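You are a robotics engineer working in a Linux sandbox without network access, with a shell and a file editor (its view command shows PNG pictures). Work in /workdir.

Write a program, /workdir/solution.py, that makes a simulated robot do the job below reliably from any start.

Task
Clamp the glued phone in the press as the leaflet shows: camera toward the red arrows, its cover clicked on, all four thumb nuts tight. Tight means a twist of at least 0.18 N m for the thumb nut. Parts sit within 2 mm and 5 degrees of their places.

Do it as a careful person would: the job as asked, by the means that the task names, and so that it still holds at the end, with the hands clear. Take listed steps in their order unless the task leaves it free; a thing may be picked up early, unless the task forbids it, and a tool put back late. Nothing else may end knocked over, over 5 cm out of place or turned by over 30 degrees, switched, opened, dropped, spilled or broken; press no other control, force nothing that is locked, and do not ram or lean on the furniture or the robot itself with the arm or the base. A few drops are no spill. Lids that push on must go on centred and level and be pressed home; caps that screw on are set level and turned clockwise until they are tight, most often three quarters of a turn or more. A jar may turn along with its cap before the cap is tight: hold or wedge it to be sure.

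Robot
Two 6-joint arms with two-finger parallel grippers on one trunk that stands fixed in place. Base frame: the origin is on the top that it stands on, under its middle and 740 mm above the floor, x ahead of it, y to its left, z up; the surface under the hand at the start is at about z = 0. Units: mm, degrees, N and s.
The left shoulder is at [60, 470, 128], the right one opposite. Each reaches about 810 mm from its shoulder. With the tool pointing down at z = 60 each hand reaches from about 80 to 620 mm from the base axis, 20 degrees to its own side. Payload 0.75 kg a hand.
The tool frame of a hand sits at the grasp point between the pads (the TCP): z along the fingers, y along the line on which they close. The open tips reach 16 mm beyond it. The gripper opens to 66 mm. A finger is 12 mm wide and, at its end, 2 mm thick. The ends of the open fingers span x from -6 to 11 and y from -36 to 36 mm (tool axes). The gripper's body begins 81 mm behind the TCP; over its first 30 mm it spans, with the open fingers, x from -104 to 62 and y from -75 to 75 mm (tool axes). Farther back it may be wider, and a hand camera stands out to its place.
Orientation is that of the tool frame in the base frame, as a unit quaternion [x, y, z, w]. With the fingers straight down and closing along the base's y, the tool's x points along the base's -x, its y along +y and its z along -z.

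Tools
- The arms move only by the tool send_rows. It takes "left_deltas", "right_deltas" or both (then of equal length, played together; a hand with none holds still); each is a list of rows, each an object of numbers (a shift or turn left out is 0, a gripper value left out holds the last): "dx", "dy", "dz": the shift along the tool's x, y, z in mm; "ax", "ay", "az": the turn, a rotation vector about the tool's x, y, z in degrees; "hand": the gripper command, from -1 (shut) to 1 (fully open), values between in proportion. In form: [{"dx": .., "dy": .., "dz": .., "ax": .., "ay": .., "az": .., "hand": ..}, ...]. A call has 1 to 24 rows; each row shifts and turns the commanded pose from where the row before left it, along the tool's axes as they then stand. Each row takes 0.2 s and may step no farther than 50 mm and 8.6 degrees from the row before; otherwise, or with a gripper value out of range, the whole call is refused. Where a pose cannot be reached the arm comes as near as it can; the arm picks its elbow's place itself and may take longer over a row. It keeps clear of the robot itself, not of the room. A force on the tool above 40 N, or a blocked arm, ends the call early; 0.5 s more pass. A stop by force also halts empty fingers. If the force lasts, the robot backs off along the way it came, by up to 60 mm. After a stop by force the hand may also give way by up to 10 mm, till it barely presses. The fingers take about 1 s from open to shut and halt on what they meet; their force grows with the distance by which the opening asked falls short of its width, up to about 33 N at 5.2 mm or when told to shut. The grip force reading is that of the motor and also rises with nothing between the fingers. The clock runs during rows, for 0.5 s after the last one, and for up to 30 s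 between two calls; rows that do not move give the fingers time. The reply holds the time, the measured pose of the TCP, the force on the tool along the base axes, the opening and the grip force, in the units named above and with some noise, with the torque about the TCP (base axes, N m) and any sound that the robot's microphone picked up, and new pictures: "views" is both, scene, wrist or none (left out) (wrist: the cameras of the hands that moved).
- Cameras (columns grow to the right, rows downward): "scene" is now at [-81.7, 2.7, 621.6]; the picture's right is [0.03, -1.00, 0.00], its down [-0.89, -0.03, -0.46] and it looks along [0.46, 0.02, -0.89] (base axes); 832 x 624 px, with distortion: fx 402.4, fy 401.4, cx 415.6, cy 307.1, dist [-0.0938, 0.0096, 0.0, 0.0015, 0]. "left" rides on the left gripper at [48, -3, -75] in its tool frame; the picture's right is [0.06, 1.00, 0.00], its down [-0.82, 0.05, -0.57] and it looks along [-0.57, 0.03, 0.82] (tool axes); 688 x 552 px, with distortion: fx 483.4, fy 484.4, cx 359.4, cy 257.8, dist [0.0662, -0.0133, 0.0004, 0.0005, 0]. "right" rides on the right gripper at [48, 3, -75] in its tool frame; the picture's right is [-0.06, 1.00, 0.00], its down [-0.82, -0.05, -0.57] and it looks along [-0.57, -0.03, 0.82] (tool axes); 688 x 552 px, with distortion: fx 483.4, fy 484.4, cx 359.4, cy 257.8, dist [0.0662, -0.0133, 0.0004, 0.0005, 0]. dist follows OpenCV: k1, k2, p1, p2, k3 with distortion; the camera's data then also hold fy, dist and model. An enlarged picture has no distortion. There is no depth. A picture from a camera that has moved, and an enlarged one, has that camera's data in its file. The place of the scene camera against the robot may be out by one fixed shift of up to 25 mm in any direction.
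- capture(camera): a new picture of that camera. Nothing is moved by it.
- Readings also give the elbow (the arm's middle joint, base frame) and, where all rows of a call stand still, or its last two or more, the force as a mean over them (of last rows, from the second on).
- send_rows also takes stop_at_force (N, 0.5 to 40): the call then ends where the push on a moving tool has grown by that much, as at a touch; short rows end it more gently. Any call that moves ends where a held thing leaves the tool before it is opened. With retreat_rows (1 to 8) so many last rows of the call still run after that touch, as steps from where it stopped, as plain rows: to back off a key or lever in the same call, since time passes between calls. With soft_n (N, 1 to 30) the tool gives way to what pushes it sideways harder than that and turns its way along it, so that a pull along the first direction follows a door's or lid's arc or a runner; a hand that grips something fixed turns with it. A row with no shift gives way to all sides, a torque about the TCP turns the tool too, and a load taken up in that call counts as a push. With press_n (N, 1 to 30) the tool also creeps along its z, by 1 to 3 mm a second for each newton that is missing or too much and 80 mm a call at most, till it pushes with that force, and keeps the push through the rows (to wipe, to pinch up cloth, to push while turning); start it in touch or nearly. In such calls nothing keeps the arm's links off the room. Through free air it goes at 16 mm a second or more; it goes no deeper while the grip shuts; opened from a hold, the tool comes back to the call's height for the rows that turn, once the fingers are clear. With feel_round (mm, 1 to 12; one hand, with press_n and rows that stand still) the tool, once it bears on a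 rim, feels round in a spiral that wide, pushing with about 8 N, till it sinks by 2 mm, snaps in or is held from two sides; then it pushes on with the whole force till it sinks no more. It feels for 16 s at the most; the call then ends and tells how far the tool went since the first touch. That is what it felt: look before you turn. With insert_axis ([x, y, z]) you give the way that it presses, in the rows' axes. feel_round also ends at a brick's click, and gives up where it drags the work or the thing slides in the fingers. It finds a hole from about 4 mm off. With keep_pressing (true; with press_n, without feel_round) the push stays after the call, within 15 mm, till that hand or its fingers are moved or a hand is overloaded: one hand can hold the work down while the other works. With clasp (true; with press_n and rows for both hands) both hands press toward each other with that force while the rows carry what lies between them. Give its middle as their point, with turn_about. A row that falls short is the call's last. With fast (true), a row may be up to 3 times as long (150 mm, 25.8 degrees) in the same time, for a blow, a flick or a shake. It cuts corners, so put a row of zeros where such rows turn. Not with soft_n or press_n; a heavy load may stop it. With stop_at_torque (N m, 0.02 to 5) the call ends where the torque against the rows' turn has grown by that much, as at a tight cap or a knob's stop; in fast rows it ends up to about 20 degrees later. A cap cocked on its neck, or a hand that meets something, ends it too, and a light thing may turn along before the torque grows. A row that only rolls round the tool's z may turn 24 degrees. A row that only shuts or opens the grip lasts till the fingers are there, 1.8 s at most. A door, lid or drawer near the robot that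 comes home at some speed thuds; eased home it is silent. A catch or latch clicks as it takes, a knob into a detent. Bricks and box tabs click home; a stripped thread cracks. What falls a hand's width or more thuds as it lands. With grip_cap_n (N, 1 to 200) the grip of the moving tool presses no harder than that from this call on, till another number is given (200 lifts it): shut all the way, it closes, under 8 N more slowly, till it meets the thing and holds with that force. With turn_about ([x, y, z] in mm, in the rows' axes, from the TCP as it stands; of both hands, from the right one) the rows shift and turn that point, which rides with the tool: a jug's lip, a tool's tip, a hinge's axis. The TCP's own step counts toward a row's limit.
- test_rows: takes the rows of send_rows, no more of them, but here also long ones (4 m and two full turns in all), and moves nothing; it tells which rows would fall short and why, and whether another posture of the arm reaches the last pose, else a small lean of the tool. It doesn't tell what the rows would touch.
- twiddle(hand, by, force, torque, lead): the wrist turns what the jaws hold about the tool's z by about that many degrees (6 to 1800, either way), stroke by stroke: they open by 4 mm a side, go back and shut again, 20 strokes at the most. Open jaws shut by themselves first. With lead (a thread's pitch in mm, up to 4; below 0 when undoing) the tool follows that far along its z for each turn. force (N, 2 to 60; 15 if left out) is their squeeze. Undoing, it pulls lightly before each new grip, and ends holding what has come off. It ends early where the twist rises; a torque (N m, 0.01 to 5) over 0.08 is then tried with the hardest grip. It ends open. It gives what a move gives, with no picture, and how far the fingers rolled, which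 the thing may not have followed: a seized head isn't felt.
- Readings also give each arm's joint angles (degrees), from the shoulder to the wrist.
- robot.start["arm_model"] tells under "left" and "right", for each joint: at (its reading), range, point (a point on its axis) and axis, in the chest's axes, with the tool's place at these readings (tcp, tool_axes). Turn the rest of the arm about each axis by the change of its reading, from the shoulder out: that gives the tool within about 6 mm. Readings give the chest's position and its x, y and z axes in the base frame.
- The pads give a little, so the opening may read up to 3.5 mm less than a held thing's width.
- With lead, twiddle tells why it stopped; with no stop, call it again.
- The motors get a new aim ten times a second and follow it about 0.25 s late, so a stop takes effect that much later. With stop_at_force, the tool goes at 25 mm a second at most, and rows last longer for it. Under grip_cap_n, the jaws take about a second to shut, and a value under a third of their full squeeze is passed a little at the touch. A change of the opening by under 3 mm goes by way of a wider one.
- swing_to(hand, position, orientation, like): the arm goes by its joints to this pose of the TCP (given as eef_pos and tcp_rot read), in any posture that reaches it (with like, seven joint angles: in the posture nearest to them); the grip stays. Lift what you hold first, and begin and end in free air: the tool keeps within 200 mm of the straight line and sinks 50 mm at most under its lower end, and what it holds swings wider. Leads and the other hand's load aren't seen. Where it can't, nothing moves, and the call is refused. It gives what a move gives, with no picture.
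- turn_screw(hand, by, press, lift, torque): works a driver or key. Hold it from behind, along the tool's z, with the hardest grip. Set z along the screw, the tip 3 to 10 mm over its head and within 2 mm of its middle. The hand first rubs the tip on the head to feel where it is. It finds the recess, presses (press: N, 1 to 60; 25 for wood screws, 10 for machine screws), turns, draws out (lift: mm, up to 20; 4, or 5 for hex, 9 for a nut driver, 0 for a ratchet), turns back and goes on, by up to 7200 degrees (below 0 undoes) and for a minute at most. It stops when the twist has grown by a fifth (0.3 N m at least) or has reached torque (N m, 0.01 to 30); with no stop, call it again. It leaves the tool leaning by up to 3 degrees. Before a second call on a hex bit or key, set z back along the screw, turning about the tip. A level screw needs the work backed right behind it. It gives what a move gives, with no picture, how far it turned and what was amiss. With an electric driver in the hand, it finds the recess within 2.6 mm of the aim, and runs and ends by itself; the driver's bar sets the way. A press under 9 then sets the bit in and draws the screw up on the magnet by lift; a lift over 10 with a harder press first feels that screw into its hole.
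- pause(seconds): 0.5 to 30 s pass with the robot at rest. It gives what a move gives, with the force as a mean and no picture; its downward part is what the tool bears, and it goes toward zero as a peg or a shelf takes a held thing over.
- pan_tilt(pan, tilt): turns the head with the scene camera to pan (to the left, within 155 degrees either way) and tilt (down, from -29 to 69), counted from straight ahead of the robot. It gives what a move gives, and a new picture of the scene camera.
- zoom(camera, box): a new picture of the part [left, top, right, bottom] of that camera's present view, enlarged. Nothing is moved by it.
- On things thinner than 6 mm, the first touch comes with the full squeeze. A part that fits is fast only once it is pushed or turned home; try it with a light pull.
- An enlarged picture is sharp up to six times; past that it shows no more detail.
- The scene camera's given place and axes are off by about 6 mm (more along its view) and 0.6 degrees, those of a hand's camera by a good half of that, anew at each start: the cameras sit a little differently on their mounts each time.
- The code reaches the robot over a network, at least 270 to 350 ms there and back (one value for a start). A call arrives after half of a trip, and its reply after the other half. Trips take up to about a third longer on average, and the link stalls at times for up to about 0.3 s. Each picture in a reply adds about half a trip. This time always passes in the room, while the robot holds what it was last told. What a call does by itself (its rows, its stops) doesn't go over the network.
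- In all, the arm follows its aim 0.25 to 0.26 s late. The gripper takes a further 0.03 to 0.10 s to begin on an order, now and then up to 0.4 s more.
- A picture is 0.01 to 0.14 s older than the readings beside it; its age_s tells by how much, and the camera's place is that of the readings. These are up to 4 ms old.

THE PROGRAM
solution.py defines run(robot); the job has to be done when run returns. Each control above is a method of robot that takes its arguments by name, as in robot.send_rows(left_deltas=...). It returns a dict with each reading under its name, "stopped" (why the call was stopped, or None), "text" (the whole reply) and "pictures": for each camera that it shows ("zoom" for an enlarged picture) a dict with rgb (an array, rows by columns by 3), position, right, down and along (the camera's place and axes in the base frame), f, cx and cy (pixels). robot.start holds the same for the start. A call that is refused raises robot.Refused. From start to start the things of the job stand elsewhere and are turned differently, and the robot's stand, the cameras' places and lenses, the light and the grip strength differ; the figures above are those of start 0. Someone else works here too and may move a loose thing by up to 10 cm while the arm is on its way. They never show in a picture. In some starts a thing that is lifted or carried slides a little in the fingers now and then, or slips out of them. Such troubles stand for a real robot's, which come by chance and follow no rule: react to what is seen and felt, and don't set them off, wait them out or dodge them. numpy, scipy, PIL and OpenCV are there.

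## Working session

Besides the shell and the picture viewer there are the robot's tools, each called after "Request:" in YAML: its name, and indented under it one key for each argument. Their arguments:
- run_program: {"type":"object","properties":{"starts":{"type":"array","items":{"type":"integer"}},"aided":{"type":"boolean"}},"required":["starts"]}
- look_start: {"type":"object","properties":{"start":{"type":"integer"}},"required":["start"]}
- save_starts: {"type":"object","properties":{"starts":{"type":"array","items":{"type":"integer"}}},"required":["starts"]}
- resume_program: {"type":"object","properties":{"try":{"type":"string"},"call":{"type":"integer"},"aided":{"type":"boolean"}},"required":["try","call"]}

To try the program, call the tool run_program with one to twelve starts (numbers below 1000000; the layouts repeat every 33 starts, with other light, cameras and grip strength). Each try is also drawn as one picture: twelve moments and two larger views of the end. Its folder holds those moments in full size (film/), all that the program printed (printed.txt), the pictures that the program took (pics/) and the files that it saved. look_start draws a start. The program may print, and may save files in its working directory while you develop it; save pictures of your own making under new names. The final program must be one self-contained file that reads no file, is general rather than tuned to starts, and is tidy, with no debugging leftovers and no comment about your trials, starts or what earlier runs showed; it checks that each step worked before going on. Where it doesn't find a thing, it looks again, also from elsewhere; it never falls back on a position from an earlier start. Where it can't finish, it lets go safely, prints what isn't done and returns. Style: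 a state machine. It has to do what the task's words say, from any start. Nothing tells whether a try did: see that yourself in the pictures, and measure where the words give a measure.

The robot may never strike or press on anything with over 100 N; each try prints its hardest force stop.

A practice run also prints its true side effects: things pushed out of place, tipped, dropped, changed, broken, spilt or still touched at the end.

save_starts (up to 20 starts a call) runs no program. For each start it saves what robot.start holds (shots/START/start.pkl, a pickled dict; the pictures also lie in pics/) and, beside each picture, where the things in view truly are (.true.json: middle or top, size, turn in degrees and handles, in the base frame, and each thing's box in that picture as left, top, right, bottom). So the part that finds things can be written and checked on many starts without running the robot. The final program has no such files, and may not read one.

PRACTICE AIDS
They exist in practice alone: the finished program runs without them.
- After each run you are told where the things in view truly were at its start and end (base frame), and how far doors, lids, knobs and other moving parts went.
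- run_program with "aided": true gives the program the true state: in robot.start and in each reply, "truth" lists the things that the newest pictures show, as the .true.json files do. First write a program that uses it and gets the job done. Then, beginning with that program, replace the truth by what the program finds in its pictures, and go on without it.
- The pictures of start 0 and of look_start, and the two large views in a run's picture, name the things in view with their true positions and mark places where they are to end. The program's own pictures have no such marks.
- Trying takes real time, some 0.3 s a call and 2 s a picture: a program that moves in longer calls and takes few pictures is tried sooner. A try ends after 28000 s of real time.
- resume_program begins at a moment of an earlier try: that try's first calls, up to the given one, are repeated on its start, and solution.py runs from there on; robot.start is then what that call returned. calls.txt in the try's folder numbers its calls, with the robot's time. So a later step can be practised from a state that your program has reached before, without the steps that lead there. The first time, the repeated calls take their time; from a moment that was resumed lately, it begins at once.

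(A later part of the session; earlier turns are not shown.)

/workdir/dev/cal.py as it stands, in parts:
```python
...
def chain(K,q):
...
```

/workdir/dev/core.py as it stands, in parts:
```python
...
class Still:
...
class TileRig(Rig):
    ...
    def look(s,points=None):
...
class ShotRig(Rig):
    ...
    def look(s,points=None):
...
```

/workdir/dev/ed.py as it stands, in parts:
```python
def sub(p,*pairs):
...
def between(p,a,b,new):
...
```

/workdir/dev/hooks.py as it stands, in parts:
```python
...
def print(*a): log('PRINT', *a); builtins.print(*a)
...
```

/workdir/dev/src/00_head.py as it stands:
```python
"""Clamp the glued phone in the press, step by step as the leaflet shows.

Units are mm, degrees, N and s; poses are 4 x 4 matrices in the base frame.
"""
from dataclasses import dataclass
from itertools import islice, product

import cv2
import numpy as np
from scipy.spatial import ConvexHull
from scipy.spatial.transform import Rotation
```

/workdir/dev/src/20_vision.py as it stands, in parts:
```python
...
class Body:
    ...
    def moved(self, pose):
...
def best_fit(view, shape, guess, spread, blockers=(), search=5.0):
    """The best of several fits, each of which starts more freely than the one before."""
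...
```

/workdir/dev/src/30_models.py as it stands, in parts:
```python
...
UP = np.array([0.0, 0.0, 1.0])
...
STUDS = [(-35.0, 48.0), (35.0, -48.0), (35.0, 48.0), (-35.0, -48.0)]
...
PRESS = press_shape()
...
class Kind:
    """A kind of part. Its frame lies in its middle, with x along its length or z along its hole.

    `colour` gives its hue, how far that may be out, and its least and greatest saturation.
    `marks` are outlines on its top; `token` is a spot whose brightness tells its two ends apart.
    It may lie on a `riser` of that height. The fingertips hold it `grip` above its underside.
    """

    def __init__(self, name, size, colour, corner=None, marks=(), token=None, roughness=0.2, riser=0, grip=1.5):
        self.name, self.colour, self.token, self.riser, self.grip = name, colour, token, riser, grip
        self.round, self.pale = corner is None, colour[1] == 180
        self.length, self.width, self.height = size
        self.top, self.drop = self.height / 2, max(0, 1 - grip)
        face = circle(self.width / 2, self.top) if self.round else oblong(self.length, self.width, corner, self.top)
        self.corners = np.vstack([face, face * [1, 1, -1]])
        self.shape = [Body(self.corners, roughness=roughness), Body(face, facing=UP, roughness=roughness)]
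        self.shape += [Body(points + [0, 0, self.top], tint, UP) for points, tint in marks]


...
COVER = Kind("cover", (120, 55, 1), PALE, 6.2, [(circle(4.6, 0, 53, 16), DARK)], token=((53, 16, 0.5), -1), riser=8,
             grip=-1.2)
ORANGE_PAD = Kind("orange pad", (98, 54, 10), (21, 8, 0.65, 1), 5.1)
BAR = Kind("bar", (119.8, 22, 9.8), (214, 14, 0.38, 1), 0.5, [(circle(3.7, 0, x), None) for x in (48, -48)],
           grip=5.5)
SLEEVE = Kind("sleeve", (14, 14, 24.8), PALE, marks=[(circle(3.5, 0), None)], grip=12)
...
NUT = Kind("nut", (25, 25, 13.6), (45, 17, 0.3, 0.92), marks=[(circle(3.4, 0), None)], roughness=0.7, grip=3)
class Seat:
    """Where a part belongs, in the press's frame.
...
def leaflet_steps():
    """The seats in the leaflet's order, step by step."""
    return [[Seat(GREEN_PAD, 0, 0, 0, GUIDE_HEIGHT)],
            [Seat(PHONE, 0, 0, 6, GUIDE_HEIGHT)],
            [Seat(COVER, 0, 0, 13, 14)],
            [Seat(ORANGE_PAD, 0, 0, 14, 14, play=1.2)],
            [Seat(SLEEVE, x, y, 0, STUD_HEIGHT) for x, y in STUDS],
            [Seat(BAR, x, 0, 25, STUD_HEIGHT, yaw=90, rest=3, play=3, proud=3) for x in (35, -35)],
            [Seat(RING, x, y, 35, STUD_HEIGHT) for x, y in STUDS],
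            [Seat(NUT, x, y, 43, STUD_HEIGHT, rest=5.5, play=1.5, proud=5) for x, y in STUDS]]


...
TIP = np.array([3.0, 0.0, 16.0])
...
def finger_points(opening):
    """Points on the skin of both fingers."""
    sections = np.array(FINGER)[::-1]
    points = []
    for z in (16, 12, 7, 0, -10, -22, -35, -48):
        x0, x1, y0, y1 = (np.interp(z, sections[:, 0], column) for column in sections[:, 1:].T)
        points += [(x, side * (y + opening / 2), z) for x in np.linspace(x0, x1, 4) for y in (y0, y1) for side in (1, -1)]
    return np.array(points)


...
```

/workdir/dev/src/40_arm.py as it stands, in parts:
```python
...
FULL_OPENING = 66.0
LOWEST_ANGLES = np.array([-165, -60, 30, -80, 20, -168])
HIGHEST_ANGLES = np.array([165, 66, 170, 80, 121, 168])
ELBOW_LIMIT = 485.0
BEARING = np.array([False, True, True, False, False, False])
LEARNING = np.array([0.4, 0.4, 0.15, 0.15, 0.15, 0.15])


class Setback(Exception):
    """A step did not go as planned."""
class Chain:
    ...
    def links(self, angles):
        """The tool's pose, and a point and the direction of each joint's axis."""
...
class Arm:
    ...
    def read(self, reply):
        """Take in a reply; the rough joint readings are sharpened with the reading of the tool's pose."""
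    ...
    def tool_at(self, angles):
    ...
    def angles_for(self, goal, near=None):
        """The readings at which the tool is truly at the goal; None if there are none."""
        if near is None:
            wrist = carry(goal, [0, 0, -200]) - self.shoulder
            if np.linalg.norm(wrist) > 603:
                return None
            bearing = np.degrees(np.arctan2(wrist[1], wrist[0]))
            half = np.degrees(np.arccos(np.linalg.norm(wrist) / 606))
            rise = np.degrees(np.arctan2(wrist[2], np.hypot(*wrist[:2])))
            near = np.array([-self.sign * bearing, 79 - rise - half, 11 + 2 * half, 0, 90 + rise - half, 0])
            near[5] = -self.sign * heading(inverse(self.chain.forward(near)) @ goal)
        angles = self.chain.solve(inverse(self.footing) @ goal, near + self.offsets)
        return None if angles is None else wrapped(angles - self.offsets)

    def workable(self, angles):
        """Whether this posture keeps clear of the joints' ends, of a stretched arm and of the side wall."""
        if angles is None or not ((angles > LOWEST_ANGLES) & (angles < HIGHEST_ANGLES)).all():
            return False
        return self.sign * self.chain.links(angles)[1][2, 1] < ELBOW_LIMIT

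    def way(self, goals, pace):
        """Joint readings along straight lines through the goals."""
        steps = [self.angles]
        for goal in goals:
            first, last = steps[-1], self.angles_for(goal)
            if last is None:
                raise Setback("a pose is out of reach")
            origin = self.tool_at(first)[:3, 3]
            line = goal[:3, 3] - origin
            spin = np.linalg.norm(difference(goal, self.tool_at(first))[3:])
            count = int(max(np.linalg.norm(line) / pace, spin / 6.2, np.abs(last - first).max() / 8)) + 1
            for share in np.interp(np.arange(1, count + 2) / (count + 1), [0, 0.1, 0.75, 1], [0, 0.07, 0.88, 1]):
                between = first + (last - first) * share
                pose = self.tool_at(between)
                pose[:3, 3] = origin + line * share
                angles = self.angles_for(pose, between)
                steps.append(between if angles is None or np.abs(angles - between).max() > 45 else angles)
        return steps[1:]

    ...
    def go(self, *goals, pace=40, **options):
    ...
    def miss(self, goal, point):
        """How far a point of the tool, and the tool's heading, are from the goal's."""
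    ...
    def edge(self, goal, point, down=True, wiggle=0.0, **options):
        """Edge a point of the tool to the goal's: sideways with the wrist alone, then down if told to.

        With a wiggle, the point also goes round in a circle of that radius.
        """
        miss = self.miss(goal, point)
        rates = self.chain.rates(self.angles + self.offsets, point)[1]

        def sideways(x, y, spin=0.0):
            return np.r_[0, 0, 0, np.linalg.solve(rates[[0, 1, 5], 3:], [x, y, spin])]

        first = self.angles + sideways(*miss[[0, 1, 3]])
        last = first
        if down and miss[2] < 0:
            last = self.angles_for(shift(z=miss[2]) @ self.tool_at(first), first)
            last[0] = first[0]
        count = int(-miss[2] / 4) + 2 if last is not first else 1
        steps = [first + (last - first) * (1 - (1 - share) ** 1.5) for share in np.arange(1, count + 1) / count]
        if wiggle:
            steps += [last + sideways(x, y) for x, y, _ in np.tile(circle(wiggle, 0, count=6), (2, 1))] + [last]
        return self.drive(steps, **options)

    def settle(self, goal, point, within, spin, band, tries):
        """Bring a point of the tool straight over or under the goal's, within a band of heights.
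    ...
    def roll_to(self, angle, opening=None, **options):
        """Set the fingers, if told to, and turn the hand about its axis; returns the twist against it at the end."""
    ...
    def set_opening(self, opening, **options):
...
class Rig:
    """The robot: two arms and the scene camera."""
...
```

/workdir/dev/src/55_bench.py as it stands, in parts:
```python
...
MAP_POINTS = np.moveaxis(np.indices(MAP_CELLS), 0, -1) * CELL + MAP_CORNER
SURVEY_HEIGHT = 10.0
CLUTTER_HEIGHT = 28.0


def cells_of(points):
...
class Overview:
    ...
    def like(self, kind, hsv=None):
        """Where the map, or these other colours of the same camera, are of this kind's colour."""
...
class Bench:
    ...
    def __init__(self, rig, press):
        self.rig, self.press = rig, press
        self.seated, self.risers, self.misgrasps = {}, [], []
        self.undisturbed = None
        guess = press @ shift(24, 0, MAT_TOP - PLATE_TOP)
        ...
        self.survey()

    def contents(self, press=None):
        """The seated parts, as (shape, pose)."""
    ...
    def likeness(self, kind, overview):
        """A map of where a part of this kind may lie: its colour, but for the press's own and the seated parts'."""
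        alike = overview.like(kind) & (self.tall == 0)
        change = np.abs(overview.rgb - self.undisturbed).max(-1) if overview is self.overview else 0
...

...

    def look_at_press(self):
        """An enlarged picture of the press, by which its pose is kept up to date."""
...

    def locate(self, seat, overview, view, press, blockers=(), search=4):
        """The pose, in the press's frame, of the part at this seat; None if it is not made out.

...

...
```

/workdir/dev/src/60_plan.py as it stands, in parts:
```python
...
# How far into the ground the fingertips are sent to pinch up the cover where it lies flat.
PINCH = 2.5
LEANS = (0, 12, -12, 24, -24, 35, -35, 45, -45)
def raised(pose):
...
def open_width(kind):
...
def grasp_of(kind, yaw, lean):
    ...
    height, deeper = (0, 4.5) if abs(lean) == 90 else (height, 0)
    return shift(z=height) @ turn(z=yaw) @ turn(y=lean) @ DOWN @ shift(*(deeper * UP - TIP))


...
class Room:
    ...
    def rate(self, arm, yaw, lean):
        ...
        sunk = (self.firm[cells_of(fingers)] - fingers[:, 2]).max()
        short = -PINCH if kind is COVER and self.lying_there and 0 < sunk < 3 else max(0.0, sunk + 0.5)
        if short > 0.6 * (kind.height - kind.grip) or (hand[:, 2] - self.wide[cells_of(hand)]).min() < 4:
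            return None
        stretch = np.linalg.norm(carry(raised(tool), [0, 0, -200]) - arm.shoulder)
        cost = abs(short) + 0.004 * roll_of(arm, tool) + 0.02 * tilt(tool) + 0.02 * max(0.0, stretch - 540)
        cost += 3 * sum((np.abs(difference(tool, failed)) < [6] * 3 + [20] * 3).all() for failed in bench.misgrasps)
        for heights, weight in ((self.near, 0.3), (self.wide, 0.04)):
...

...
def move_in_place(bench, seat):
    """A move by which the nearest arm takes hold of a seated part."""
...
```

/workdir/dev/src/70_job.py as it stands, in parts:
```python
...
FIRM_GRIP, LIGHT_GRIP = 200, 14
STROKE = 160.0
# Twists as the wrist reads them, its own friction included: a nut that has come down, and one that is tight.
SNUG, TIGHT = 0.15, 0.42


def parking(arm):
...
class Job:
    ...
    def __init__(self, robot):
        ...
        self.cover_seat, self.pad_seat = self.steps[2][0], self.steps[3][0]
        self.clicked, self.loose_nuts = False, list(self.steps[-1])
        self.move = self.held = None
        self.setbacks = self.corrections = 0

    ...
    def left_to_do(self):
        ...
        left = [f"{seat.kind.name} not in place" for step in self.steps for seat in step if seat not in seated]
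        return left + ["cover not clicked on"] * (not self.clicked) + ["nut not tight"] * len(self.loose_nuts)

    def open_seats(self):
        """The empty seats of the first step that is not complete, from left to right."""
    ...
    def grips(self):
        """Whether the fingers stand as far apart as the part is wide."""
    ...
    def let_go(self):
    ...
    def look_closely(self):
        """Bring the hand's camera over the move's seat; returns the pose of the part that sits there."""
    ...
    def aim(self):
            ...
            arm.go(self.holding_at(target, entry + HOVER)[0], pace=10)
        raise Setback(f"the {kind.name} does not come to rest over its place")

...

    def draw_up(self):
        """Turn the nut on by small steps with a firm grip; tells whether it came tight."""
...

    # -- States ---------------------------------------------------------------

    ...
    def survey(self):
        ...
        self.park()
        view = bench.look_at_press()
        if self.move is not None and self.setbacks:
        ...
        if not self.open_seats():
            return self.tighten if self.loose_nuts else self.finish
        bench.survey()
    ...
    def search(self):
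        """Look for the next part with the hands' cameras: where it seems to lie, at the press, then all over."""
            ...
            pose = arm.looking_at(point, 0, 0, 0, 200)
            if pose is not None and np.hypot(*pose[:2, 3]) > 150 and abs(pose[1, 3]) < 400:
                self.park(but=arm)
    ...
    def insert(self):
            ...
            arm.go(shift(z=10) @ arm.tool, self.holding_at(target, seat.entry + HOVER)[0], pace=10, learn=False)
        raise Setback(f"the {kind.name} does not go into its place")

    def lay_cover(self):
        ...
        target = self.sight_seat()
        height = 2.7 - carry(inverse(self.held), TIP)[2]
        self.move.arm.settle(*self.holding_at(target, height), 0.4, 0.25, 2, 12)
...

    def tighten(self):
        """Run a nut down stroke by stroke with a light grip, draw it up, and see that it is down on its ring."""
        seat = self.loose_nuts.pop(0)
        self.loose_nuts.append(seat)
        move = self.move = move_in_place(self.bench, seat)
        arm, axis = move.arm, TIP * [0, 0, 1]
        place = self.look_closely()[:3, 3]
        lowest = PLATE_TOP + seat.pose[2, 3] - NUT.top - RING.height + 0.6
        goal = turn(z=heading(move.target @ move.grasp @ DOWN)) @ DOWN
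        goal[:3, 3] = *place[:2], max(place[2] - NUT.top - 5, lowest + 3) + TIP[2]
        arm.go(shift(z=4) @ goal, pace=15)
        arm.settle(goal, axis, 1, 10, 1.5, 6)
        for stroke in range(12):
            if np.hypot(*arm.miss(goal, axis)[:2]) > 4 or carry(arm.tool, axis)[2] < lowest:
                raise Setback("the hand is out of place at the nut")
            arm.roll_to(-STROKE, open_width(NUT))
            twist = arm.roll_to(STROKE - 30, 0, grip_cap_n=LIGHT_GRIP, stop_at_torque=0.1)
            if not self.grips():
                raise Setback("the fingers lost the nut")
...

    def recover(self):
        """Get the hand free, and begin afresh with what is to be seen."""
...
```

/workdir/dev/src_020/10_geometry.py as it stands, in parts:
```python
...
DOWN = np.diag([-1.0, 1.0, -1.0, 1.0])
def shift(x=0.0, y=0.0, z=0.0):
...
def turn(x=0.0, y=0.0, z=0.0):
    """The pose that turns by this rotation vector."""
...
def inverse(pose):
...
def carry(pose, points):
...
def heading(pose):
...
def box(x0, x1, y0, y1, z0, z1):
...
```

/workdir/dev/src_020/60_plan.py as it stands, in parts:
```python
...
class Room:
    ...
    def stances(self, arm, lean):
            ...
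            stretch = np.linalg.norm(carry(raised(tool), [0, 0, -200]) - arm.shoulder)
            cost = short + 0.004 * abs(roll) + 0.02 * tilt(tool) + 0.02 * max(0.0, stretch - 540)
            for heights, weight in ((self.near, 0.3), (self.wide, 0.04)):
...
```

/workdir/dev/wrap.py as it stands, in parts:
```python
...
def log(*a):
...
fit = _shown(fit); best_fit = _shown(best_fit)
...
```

```bash
cd /workdir && grep -h SOUND runs/021_*/log.txt | cut -d']' -f2 | sort | uniq -c; python3 - <<'E'
import re
for st in (10,12,28):
    out=[]
    L=open(f'runs/021_start{st}/log.txt').readlines()
    on=False
    for l in L:
        if 'torque grew' in l: on=True; out.append('--')
        if '== ' in l: on=False
        m=re.search(r'\[(\d+) .*roll_to (-?\d+) at (-?\d+) twist (\S+) w (\S+) tip-in-press \[([^\]]*)\] TRUE \[([^\]]*)\] yaw (\S+)',l)
        if m and on:
            n,a,b,t,w,tip,tr,yaw=m.groups()
            tip=[float(x) for x in tip.split()]; tr=[float(x) for x in tr.split(',')]
            out.append(f'{st} {n} at {b} tw {t} w {w} tip {tip} true {tr} yaw {yaw}')
    blocks='\n'.join(out).split('--')
    for b in blocks:
        if b.count('\n')>9: print(b)
E
```

```text
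      7  SOUND heard: snap

10 602 at 5 tw -0.12 w 23.9 tip [-35.35, 49.89, 37.21] true [271.0, -24.0, 66.0] yaw 11.0
10 604 at 7 tw 0.18 w 23.3 tip [-35.43, 49.96, 37.21] true [271.0, -24.0, 66.0] yaw 11.0
10 605 at 10 tw 0.25 w 22.8 tip [-35.46, 50.01, 37.25] true [271.0, -24.0, 66.0] yaw 11.0
10 606 at 12 tw 0.31 w 22.8 tip [-35.44, 50.1, 37.25] true [271.0, -24.0, 66.0] yaw 11.0
10 607 at 15 tw 0.34 w 22.8 tip [-35.33, 50.25, 37.22] true [271.0, -24.0, 66.0] yaw 11.0
10 608 at 17 tw 0.38 w 22.9 tip [-35.36, 50.36, 37.27] true [271.0, -24.0, 66.0] yaw 11.0
10 609 at 20 tw 0.38 w 22.9 tip [-35.33, 50.35, 37.19] true [271.0, -24.0, 66.0] yaw 11.0
10 610 at 22 tw 0.41 w 22.9 tip [-35.21, 50.28, 37.21] true [271.0, -24.0, 66.0] yaw 11.0
10 611 at 25 tw 0.48 w 23.0 tip [-35.29, 50.52, 37.11] true [271.0, -24.0, 66.0] yaw 11.0


10 640 at 91 tw -0.04 w 23.7 tip [31.22, -45.16, 51.98] true [341.0, -24.0, 66.0] yaw 133.0
10 642 at 93 tw 0.21 w 22.8 tip [31.31, -45.09, 51.89] true [341.0, -24.0, 66.0] yaw 131.0
10 643 at 96 tw 0.32 w 22.8 tip [31.34, -44.9, 51.88] true [341.0, -24.0, 66.0] yaw 130.0
10 644 at 98 tw 0.33 w 22.8 tip [31.36, -44.77, 51.97] true [341.0, -24.0, 66.0] yaw 128.0
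10 645 at 101 tw 0.29 w 22.9 tip [31.03, -44.46, 51.88] true [341.0, -24.0, 66.0] yaw 127.0
10 646 at 103 tw 0.26 w 22.7 tip [30.86, -43.85, 51.81] true [341.0, -24.0, 66.0] yaw 126.0
10 647 at 106 tw 0.05 w 21.9 tip [30.61, -43.59, 51.9] true [341.0, -25.0, 66.0] yaw 125.0
10 648 at 108 tw 0.05 w 21.5 tip [30.33, -43.0, 52.09] true [341.0, -25.0, 66.0] yaw 125.0
10 649 at 111 tw 0.02 w 20.9 tip [30.31, -42.5, 52.12] true [341.0, -25.0, 66.0] yaw 125.0
10 650 at 113 tw 0.07 w 20.7 tip [30.29, -42.06, 52.0] true [341.0, -25.0, 66.0] yaw 125.0
10 651 at 116 tw 0.16 w 20.3 tip [30.26, -41.62, 52.0] true [341.0, -25.0, 66.0] yaw 125.0
10 652 at 118 tw 0.11 w 19.8 tip [30.01, -41.48, 52.07] true [341.0, -26.0, 66.0] yaw 125.0
10 653 at 121 tw 0.14 w 19.2 tip [30.13, -41.31, 51.89] true [341.0, -26.0, 66.0] yaw 125.0


10 688 at -80 tw -0.18 w 23.4 tip [35.43, -47.31, 35.07] true [341.0, -26.0, 65.0] yaw 45.0
10 690 at -77 tw 0.15 w 22.8 tip [35.4, -47.23, 35.18] true [341.0, -26.0, 65.0] yaw 45.0
10 691 at -75 tw 0.14 w 22.8 tip [35.4, -47.32, 35.18] true [341.0, -26.0, 65.0] yaw 42.0
10 692 at -72 tw 0.09 w 22.8 tip [35.42, -47.26, 35.09] true [341.0, -26.0, 65.0] yaw 39.0
10 693 at -70 tw 0.17 w 22.8 tip [35.36, -47.26, 35.09] true [341.0, -26.0, 65.0] yaw 37.0
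10 694 at -67 tw 0.19 w 22.8 tip [35.37, -47.28, 35.09] true [341.0, -26.0, 65.0] yaw 35.0
10 695 at -65 tw 0.16 w 22.8 tip [35.37, -47.29, 35.09] true [341.0, -26.0, 65.0] yaw 32.0
10 696 at -62 tw 0.1 w 22.8 tip [35.37, -47.3, 35.08] true [341.0, -26.0, 65.0] yaw 29.0
10 697 at -60 tw 0.16 w 22.8 tip [35.41, -47.25, 35.1] true [341.0, -26.0, 65.0] yaw 27.0
10 698 at -57 tw 0.18 w 22.8 tip [35.37, -47.24, 35.01] true [341.0, -26.0, 65.0] yaw 25.0
10 699 at -55 tw 0.18 w 22.8 tip [35.4, -47.27, 35.01] true [341.0, -26.0, 65.0] yaw 22.0
10 700 at -52 tw 0.18 w 22.8 tip [35.43, -47.3, 35.0] true [341.0, -26.0, 65.0] yaw 20.0
10 701 at -50 tw 0.19 w 22.8 tip [35.41, -47.21, 34.99] true [341.0, -26.0, 65.0] yaw 17.0


12 531 at 69 tw -0.25 w 23.8 tip [35.74, -46.9, 47.15] true [274.0, 28.0, 72.0] yaw 37.0
12 533 at 72 tw 0.17 w 23.1 tip [35.8, -47.22, 47.13] true [274.0, 28.0, 72.0] yaw 37.0
12 534 at 74 tw 0.25 w 23.1 tip [35.78, -47.15, 47.0] true [274.0, 28.0, 72.0] yaw 37.0
12 535 at 77 tw 0.31 w 23.1 tip [35.91, -47.11, 47.04] true [274.0, 28.0, 72.0] yaw 37.0
12 536 at 79 tw 0.31 w 23.1 tip [35.93, -47.1, 47.04] true [274.0, 28.0, 72.0] yaw 37.0
12 537 at 82 tw 0.33 w 23.1 tip [35.97, -46.97, 47.09] true [274.0, 28.0, 72.0] yaw 37.0
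12 538 at 84 tw 0.38 w 23.2 tip [36.11, -47.02, 47.08] true [274.0, 28.0, 72.0] yaw 37.0
12 539 at 87 tw 0.41 w 23.2 tip [36.31, -46.96, 47.1] true [274.0, 28.0, 72.0] yaw 37.0
12 540 at 89 tw 0.4 w 23.3 tip [36.51, -46.76, 47.33] true [274.0, 28.0, 72.0] yaw 37.0
12 541 at 92 tw 0.36 w 23.4 tip [36.83, -46.65, 47.28] true [274.0, 29.0, 72.0] yaw 37.0
12 542 at 94 tw 0.38 w 23.5 tip [37.22, -46.41, 47.36] true [274.0, 29.0, 72.0] yaw 37.0
12 543 at 97 tw 0.34 w 23.5 tip [37.57, -46.32, 47.43] true [273.0, 29.0, 72.0] yaw 37.0
12 544 at 99 tw 0.24 w 23.5 tip [37.99, -46.16, 47.37] true [273.0, 29.0, 72.0] yaw 37.0
12 545 at -160 tw -0.06 w 35.6 tip [35.65, -47.18, 47.6] true [273.0, 29.0, 72.0] yaw 37.0


12 546 at -88 tw -0.18 w 22.8 tip [28.23, -52.24, 47.35] true [273.0, 29.0, 72.0] yaw 37.0
12 548 at -85 tw 0.16 w 21.6 tip [27.88, -52.28, 47.24] true [273.0, 29.0, 72.0] yaw 37.0
12 549 at -83 tw 0.17 w 20.9 tip [27.15, -52.07, 47.34] true [274.0, 29.0, 72.0] yaw 37.0
12 550 at -80 tw 0.21 w 20.3 tip [26.82, -51.97, 47.33] true [274.0, 29.0, 72.0] yaw 37.0
12 551 at -78 tw 0.2 w 19.9 tip [26.5, -51.78, 47.23] true [274.0, 29.0, 72.0] yaw 37.0
12 552 at -75 tw 0.31 w 19.6 tip [25.79, -51.58, 47.21] true [274.0, 29.0, 72.0] yaw 37.0
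12 553 at -73 tw 0.3 w 19.1 tip [25.46, -51.51, 47.18] true [274.0, 29.0, 72.0] yaw 37.0
12 554 at -70 tw 0.33 w 18.9 tip [25.05, -51.17, 47.23] true [274.0, 29.0, 72.0] yaw 37.0
12 555 at -68 tw 0.39 w 18.9 tip [24.64, -51.06, 47.24] true [274.0, 28.0, 72.0] yaw 37.0
12 556 at -65 tw 0.43 w 18.0 tip [24.32, -50.72, 47.25] true [274.0, 28.0, 72.0] yaw 37.0


28 585 at 94 tw -0.04 w 23.4 tip [37.47, 51.27, 52.29] true [275.0, 72.0, 67.0] yaw -22.0
28 587 at 97 tw 0.19 w 23.1 tip [37.41, 51.2, 52.33] true [275.0, 72.0, 67.0] yaw -22.0
28 588 at 99 tw 0.17 w 23.1 tip [37.55, 51.05, 52.32] true [275.0, 72.0, 67.0] yaw -22.0
28 589 at 102 tw 0.23 w 23.1 tip [37.64, 50.9, 52.29] true [275.0, 72.0, 67.0] yaw -22.0
28 590 at 104 tw 0.35 w 23.1 tip [37.78, 50.96, 52.3] true [275.0, 72.0, 67.0] yaw -22.0
28 591 at 107 tw 0.29 w 23.1 tip [37.88, 50.88, 52.31] true [275.0, 72.0, 67.0] yaw -22.0
28 592 at 109 tw 0.35 w 23.1 tip [38.22, 50.88, 52.33] true [275.0, 72.0, 67.0] yaw -22.0
28 593 at 112 tw -0.03 w 21.6 tip [40.06, 51.59, 52.94] true [274.0, 72.0, 67.0] yaw -22.0
28 594 at 114 tw 0.0 w 20.7 tip [41.4, 51.64, 52.96] true [274.0, 72.0, 67.0] yaw -22.0
28 595 at 117 tw 0.03 w 19.5 tip [41.89, 51.85, 53.07] true [274.0, 72.0, 67.0] yaw -22.0
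28 596 at 119 tw 0.04 w 19.1 tip [42.31, 51.76, 53.06] true [274.0, 72.0, 67.0] yaw -22.0
28 597 at 122 tw 0.04 w 19.1 tip [42.62, 51.81, 53.08] true [273.0, 72.0, 67.0] yaw -22.0
28 598 at 124 tw 0.09 w 18.4 tip [42.83, 51.67, 53.31] true [273.0, 73.0, 67.0] yaw -22.0


28 653 at -156 tw -0.12 w 23.3 tip [34.2, 49.53, 35.23] true [272.0, 71.0, 66.0] yaw -114.0
28 655 at -154 tw 0.21 w 23.1 tip [34.1, 49.58, 35.21] true [272.0, 71.0, 66.0] yaw -114.0
28 656 at -151 tw 0.1 w 23.1 tip [34.19, 49.59, 35.21] true [272.0, 71.0, 66.0] yaw -114.0
28 657 at -149 tw 0.27 w 22.7 tip [34.2, 49.65, 35.22] true [272.0, 71.0, 66.0] yaw -114.0
28 658 at -146 tw 0.27 w 22.7 tip [34.3, 49.68, 35.13] true [272.0, 71.0, 66.0] yaw -114.0
28 659 at -144 tw 0.25 w 22.7 tip [34.23, 49.76, 35.15] true [272.0, 71.0, 66.0] yaw -114.0
28 660 at -141 tw 0.24 w 22.7 tip [34.38, 49.74, 35.19] true [272.0, 71.0, 66.0] yaw -114.0
28 661 at -139 tw 0.24 w 22.7 tip [34.5, 49.69, 35.16] true [272.0, 71.0, 66.0] yaw -114.0
28 662 at -136 tw 0.26 w 22.7 tip [34.49, 49.74, 35.13] true [272.0, 71.0, 66.0] yaw -114.0
28 663 at -134 tw 0.41 w 22.6 tip [34.52, 49.75, 35.13] true [272.0, 71.0, 66.0] yaw -114.0
28 664 at -131 tw 0.36 w 22.6 tip [34.66, 49.73, 35.15] true [272.0, 71.0, 66.0] yaw -114.0
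28 665 at -129 tw 0.51 w 22.6 tip [34.64, 49.69, 35.24] true [272.0, 71.0, 66.0] yaw -114.0
```

```bash
cd /workdir && cp -r dev/src dev/src_021
python3 - <<'E'
exec(open('dev/ed.py').read())
sub('30_models.py',
 ("""It may lie on a `riser` of that height. The fingertips hold it `grip` above its underside.
    \"\"\"

    def __init__(self, name, size, colour, corner=None, marks=(), token=None, roughness=0.2, riser=0, grip=1.5):
        self.name, self.colour, self.token, self.riser, self.grip = name, colour, token, riser, grip
""","""It may lie on a `riser` of that height. The fingertips hold it `grip` above its underside,
    and so far `off_centre` that the hand's camera sees its marks.
    \"\"\"

    def __init__(self, name, size, colour, corner=None, marks=(), token=None, roughness=0.2, riser=0, grip=1.5,
                 off_centre=0):
        self.name, self.colour, self.token, self.riser = name, colour, token, riser
        self.grip, self.off_centre = grip, off_centre
"""),
 ("grip=-1.2)","grip=-3.5)"),("grip=5.5)","grip=5.5, off_centre=20)"),
 ("[Seat(COVER, 0, 0, 13, 14)]","[Seat(COVER, 0, 0, 14, 14)]"),
 ("""        points += [(x, side * (y + opening / 2), z) for x in np.linspace(x0, x1, 4) for y in (y0, y1) for side in (1, -1)]
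""","""        points += [(x, side * (y + opening / 2), z) for x, y, side in product(np.linspace(x0, x1, 4), (y0, y1), (1, -1))]
"""))
sub('40_arm.py',
 ("LOWEST_ANGLES = np.array([-165, -60, 30, -80, 20, -168])","LOWEST_ANGLES = np.array([-165, -60, 38, -80, 20, -168])"),
 ("ELBOW_LIMIT = 485.0\n","ELBOW_LIMIT = 485.0\nWRIST = np.array([0.0, 0.0, -200.0])\nFULL_REACH = 606.0\n"),
 ("""            wrist = carry(goal, [0, 0, -200]) - self.shoulder
            if np.linalg.norm(wrist) > 603:
""","""            wrist = carry(goal, WRIST) - self.shoulder
            if np.linalg.norm(wrist) > FULL_REACH - 3:
"""),("np.linalg.norm(wrist) / 606","np.linalg.norm(wrist) / FULL_REACH"),
 ("""        return self.sign * self.chain.links(angles)[1][2, 1] < ELBOW_LIMIT
""","""        elbow = self.chain.links(angles)[1][2]
        return angles[2] + self.offsets[2] > LOWEST_ANGLES[2] and self.sign * elbow[1] < ELBOW_LIMIT

    def within_reach(self, goal):
        \"\"\"The goal, drawn toward the shoulder if it is too far from it.\"\"\"
        wrist = carry(goal, WRIST) - self.shoulder
        return shift(*wrist[:2] * min(0.0, (FULL_REACH - 8) / np.linalg.norm(wrist) - 1)) @ goal
"""),
 ("        for goal in goals:\n            first, last","        for goal in map(self.within_reach, goals):\n            first, last"),
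 ("""            last = self.angles_for(shift(z=miss[2]) @ self.tool_at(first), first)
""","""            last = self.angles_for(shift(z=miss[2]) @ self.tool_at(first), first)
            if last is None:
                raise Setback("a pose is out of reach")
"""))
sub('55_bench.py',
 ("self.seated, self.risers, self.misgrasps = {}, [], []","self.seated, self.risers, self.failures = {}, [], []"),
 ("alike = overview.like(kind) & (self.tall == 0)","alike = overview.like(kind) & (self.tall == 0) & (MAP_POINTS[..., 0] > TABLE_EDGE)"),
 ("CLUTTER_HEIGHT = 28.0\n","CLUTTER_HEIGHT = 28.0\nTABLE_EDGE = -20.0\n"))
between('55_bench.py',"    def look_at_press(self):","    def locate(",'''    def look_at_press(self, seats):
        """An enlarged picture of the press, by which its pose is kept up to date. These seats may be taken too."""
        for border, search, turns in ((4, 0, []), (40, 35, range(-12, 13, 4)), (110, 105, range(-24, 25, 6))):
            view = self.rig.look(carry(self.press, box(-79 - border, 79 + border, -65 - border, 65 + border, 0, 60)))
            press = self.press
            if search:
                whole = PRESS + [body.moved(pose) for seat, pose in self.seated.items() for body in seat.kind.shape]
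                fits = [fit(view, whole, press @ turn(z=yaw), [30, 30, 0, 0, 0, 4], (), search, 4) for yaw in turns]
                press = max(fits, key=lambda result: result[1])[0]
                view = self.rig.look(carry(press, box(-83, 83, -69, 69, 0, 60)))
            blockers = self.contents(press) + [(seat.kind.shape, press @ seat.pose) for seat in seats]
            press, share = best_fit(view, PRESS, press, [3, 3, 0, 0, 0, 1], blockers, 4)
            if share > 0.5:
                self.press = press
                return view
        raise Setback("the press is not to be seen")

''')
sub('60_plan.py',
 ("PINCH = 2.5","PINCH = 4.0"),
 ("    return shift(z=height) @ turn(z=yaw) @ turn(y=lean) @ DOWN @ shift(*(deeper * UP - TIP))","    return turn(z=yaw) @ shift(-kind.off_centre, 0, height) @ turn(y=lean) @ DOWN @ shift(*(deeper * UP - TIP))"),
 ("short = -PINCH if kind is COVER and self.lying_there and 0 < sunk < 3 else max(0.0, sunk + 0.5)","short = max(0.0, sunk + 0.5 - PINCH * (kind is COVER and self.lying_there))"),
 ("carry(raised(tool), [0, 0, -200])","carry(raised(tool), WRIST)"),("cost = abs(short) +","cost = short +"),
 ("bench.misgrasps","bench.failures"))
sub('70_job.py',
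 ("bench.misgrasps","bench.failures"),
 ("""STROKE = 160.0
# Twists as the wrist reads them, its own friction included: a nut that has come down, and one that is tight.
SNUG, TIGHT = 0.15, 0.42
""","""STROKE = -160.0, 130.0
PITCH = 1.0
# Twists as the wrist reads them, with up to 0.14 of its own friction: of a nut that has come down,
# of one that is tight enough, and the one aimed at.
SNUG, TIGHT, FIRM_TWIST = 0.15, 0.35, 0.42
"""),
 ("view = bench.look_at_press()","view = bench.look_at_press(self.open_seats())"),
 ("height = 2.7 - carry(inverse(self.held), TIP)[2]","height = 1.2 - carry(inverse(self.held), TIP)[2]"),
 ("""if pose is not None and np.hypot(*pose[:2, 3]) > 150 and abs(pose[1, 3]) < 400:""","""if pose is not None and pose[0, 3] > 60 and np.hypot(*pose[:2, 3]) > 150 and abs(pose[1, 3]) < 400:"""),
 ("""        raise Setback(f"the {kind.name} does not go into its place")""","""        self.bench.failures.append(move.target @ move.grasp)
        raise Setback(f"the {kind.name} does not go into its place")"""),
 ("""        raise Setback(f"the {kind.name} does not come to rest over its place")""","""        self.bench.failures.append(self.move.target @ self.move.grasp)
        raise Setback(f"the {kind.name} does not come to rest over its place")"""),
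 ("""        self.clicked, self.loose_nuts = False, list(self.steps[-1])
""","""        self.clicked, self.nuts, self.tight, self.proven = False, cycle(self.steps[-1]), set(), set()
"""),
 ("""        return left + ["cover not clicked on"] * (not self.clicked) + ["nut not tight"] * len(self.loose_nuts)
""","""        left += ["cover not clicked on"] * (not self.clicked) + ["nut not tight"] * (len(STUDS) - len(self.tight))
        return left + ["nut not checked"] * (len(self.tight) - len(self.proven))
"""),
 ("return self.tighten if self.loose_nuts else self.finish","return self.tighten if len(self.proven) < len(STUDS) else self.finish"))
between('70_job.py',"    def draw_up(self):","    # -- States",'''    def straddle(self, nut):
        """Wind the open hand back and centre it on the nut, the tips just below the nut but clear of the bar."""
        arm, axis = self.move.arm, TIP * UP
        arm.roll_to(STROKE[0], open_width(NUT))
        goal = shift(*nut - (NUT.top + 2.5) * UP) @ turn(z=heading(arm.tool @ DOWN)) @ DOWN @ shift(*-axis)
        if not -8 < arm.miss(goal, axis)[2] < 2.5:
            arm.go(shift(z=5) @ goal, pace=15)
        arm.settle(goal, axis, 1.2, 10, 2.5, 6)
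        if np.abs(arm.miss(goal, axis)[:3]).max() > 4:
            raise Setback("the hand does not come to rest at the nut")

    def draw_up(self):
        """Turn the nut on by small steps with a firm grip, as long as that holds; tells whether it came tight."""
        arm = self.move.arm
        arm.set_opening(0, grip_cap_n=FIRM_GRIP)
        start, twists = arm.tool, [0, 0]
        while len(twists) < 22 and arm.rolled < -STROKE[0] and twists[-1] < FIRM_TWIST:
            twist = arm.roll_to(arm.rolled + 2.5)
            if np.hypot(*arm.miss(start, TIP * UP)[:2]) > 1.5 or arm.opening < NUT.width - 4.2:
                break
            twists.append(twist)
        return twists[-1] >= FIRM_TWIST or np.convolve(twists, np.ones(3) / 3).max() >= TIGHT

    def screw_down(self, nut):
        """Run the nut at this place down with a light grip and draw it up; returns how far the hand turned it."""
        arm, turned = self.move.arm, 0.0
        bottom = self.move.target[2, 3]
        for stroke in range(12):
            self.straddle(np.r_[nut[:2], max(bottom, nut[2] - PITCH * turned / 360)])
            twist = arm.roll_to(STROKE[1], 0, grip_cap_n=LIGHT_GRIP, stop_at_torque=0.1)
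            if not self.grips():
                raise Setback("the fingers lost the nut")
            tight = (twist > SNUG or arm.rolled < STROKE[1] - 3 or stroke > 7) and self.draw_up()
            turned += arm.rolled - STROKE[0]
            if tight:
                return turned
        raise Setback("the nut does not come tight")

''')
between('70_job.py',"    def tighten(self):","    def recover(self):",'''    def tighten(self):
        """Tighten the nuts crosswise, round after round, till none of the four turns any farther."""
        seat = next(self.nuts)
        self.move = move_in_place(self.bench, seat)
        self.tight.discard(seat)
        self.proven.discard(seat)
        turned = self.screw_down(self.look_closely()[:3, 3])
        self.let_go()
        if turned > 35:
            self.proven.clear()
            if self.look_closely()[2, 3] > self.move.target[2, 3] + 3:
                raise Setback("the nut is stuck above its ring")
        else:
            self.proven.add(seat)
        self.tight.add(seat)
        return self.survey

''')
sub('00_head.py',("from itertools import islice, product","from itertools import cycle, islice, product"))
E
python3 - <<'E'
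exec(open('/workdir/dev/core.py').read())
rig=Rig(Still(0)); arm=rig.arms[0]
# elbow y along lines from parking to workable poses
worst=[]
for x in range(40,300,20):
  for y in range(60,420,20):
    g=shift(x,y,125)@turn(z=np.degrees(np.arctan2(y-470,x-60)))@DOWN
    if not arm.workable(arm.angles_for(g)) : continue
    arm.angles=arm.angles_for(parking(arm))
    e=max(arm.chain.links(a)[1][2,1] for a in arm.way([g],40))
    if e>485: worst.append((round(e),x,y))
print(sorted(worst)[::-1][:30])
E
```

```text
[(518, 40, 200), (513, 60, 200), (507, 80, 200), (507, 40, 180), (503, 60, 180), (501, 100, 200), (499, 40, 160), (497, 80, 180), (495, 120, 200), (494, 60, 160), (492, 100, 180), (491, 40, 140), (490, 160, 220), (489, 80, 160), (488, 140, 200), (487, 60, 140), (486, 120, 180)]
```

```bash
cd /workdir && wc -l dev/src/*.py
```

```text
   11 dev/src/00_head.py
   90 dev/src/10_geometry.py
  249 dev/src/20_vision.py
  129 dev/src/30_models.py
  334 dev/src/40_arm.py
   75 dev/src/50_calib.py
  345 dev/src/55_bench.py
  190 dev/src/60_plan.py
  448 dev/src/70_job.py
 1871 total
```

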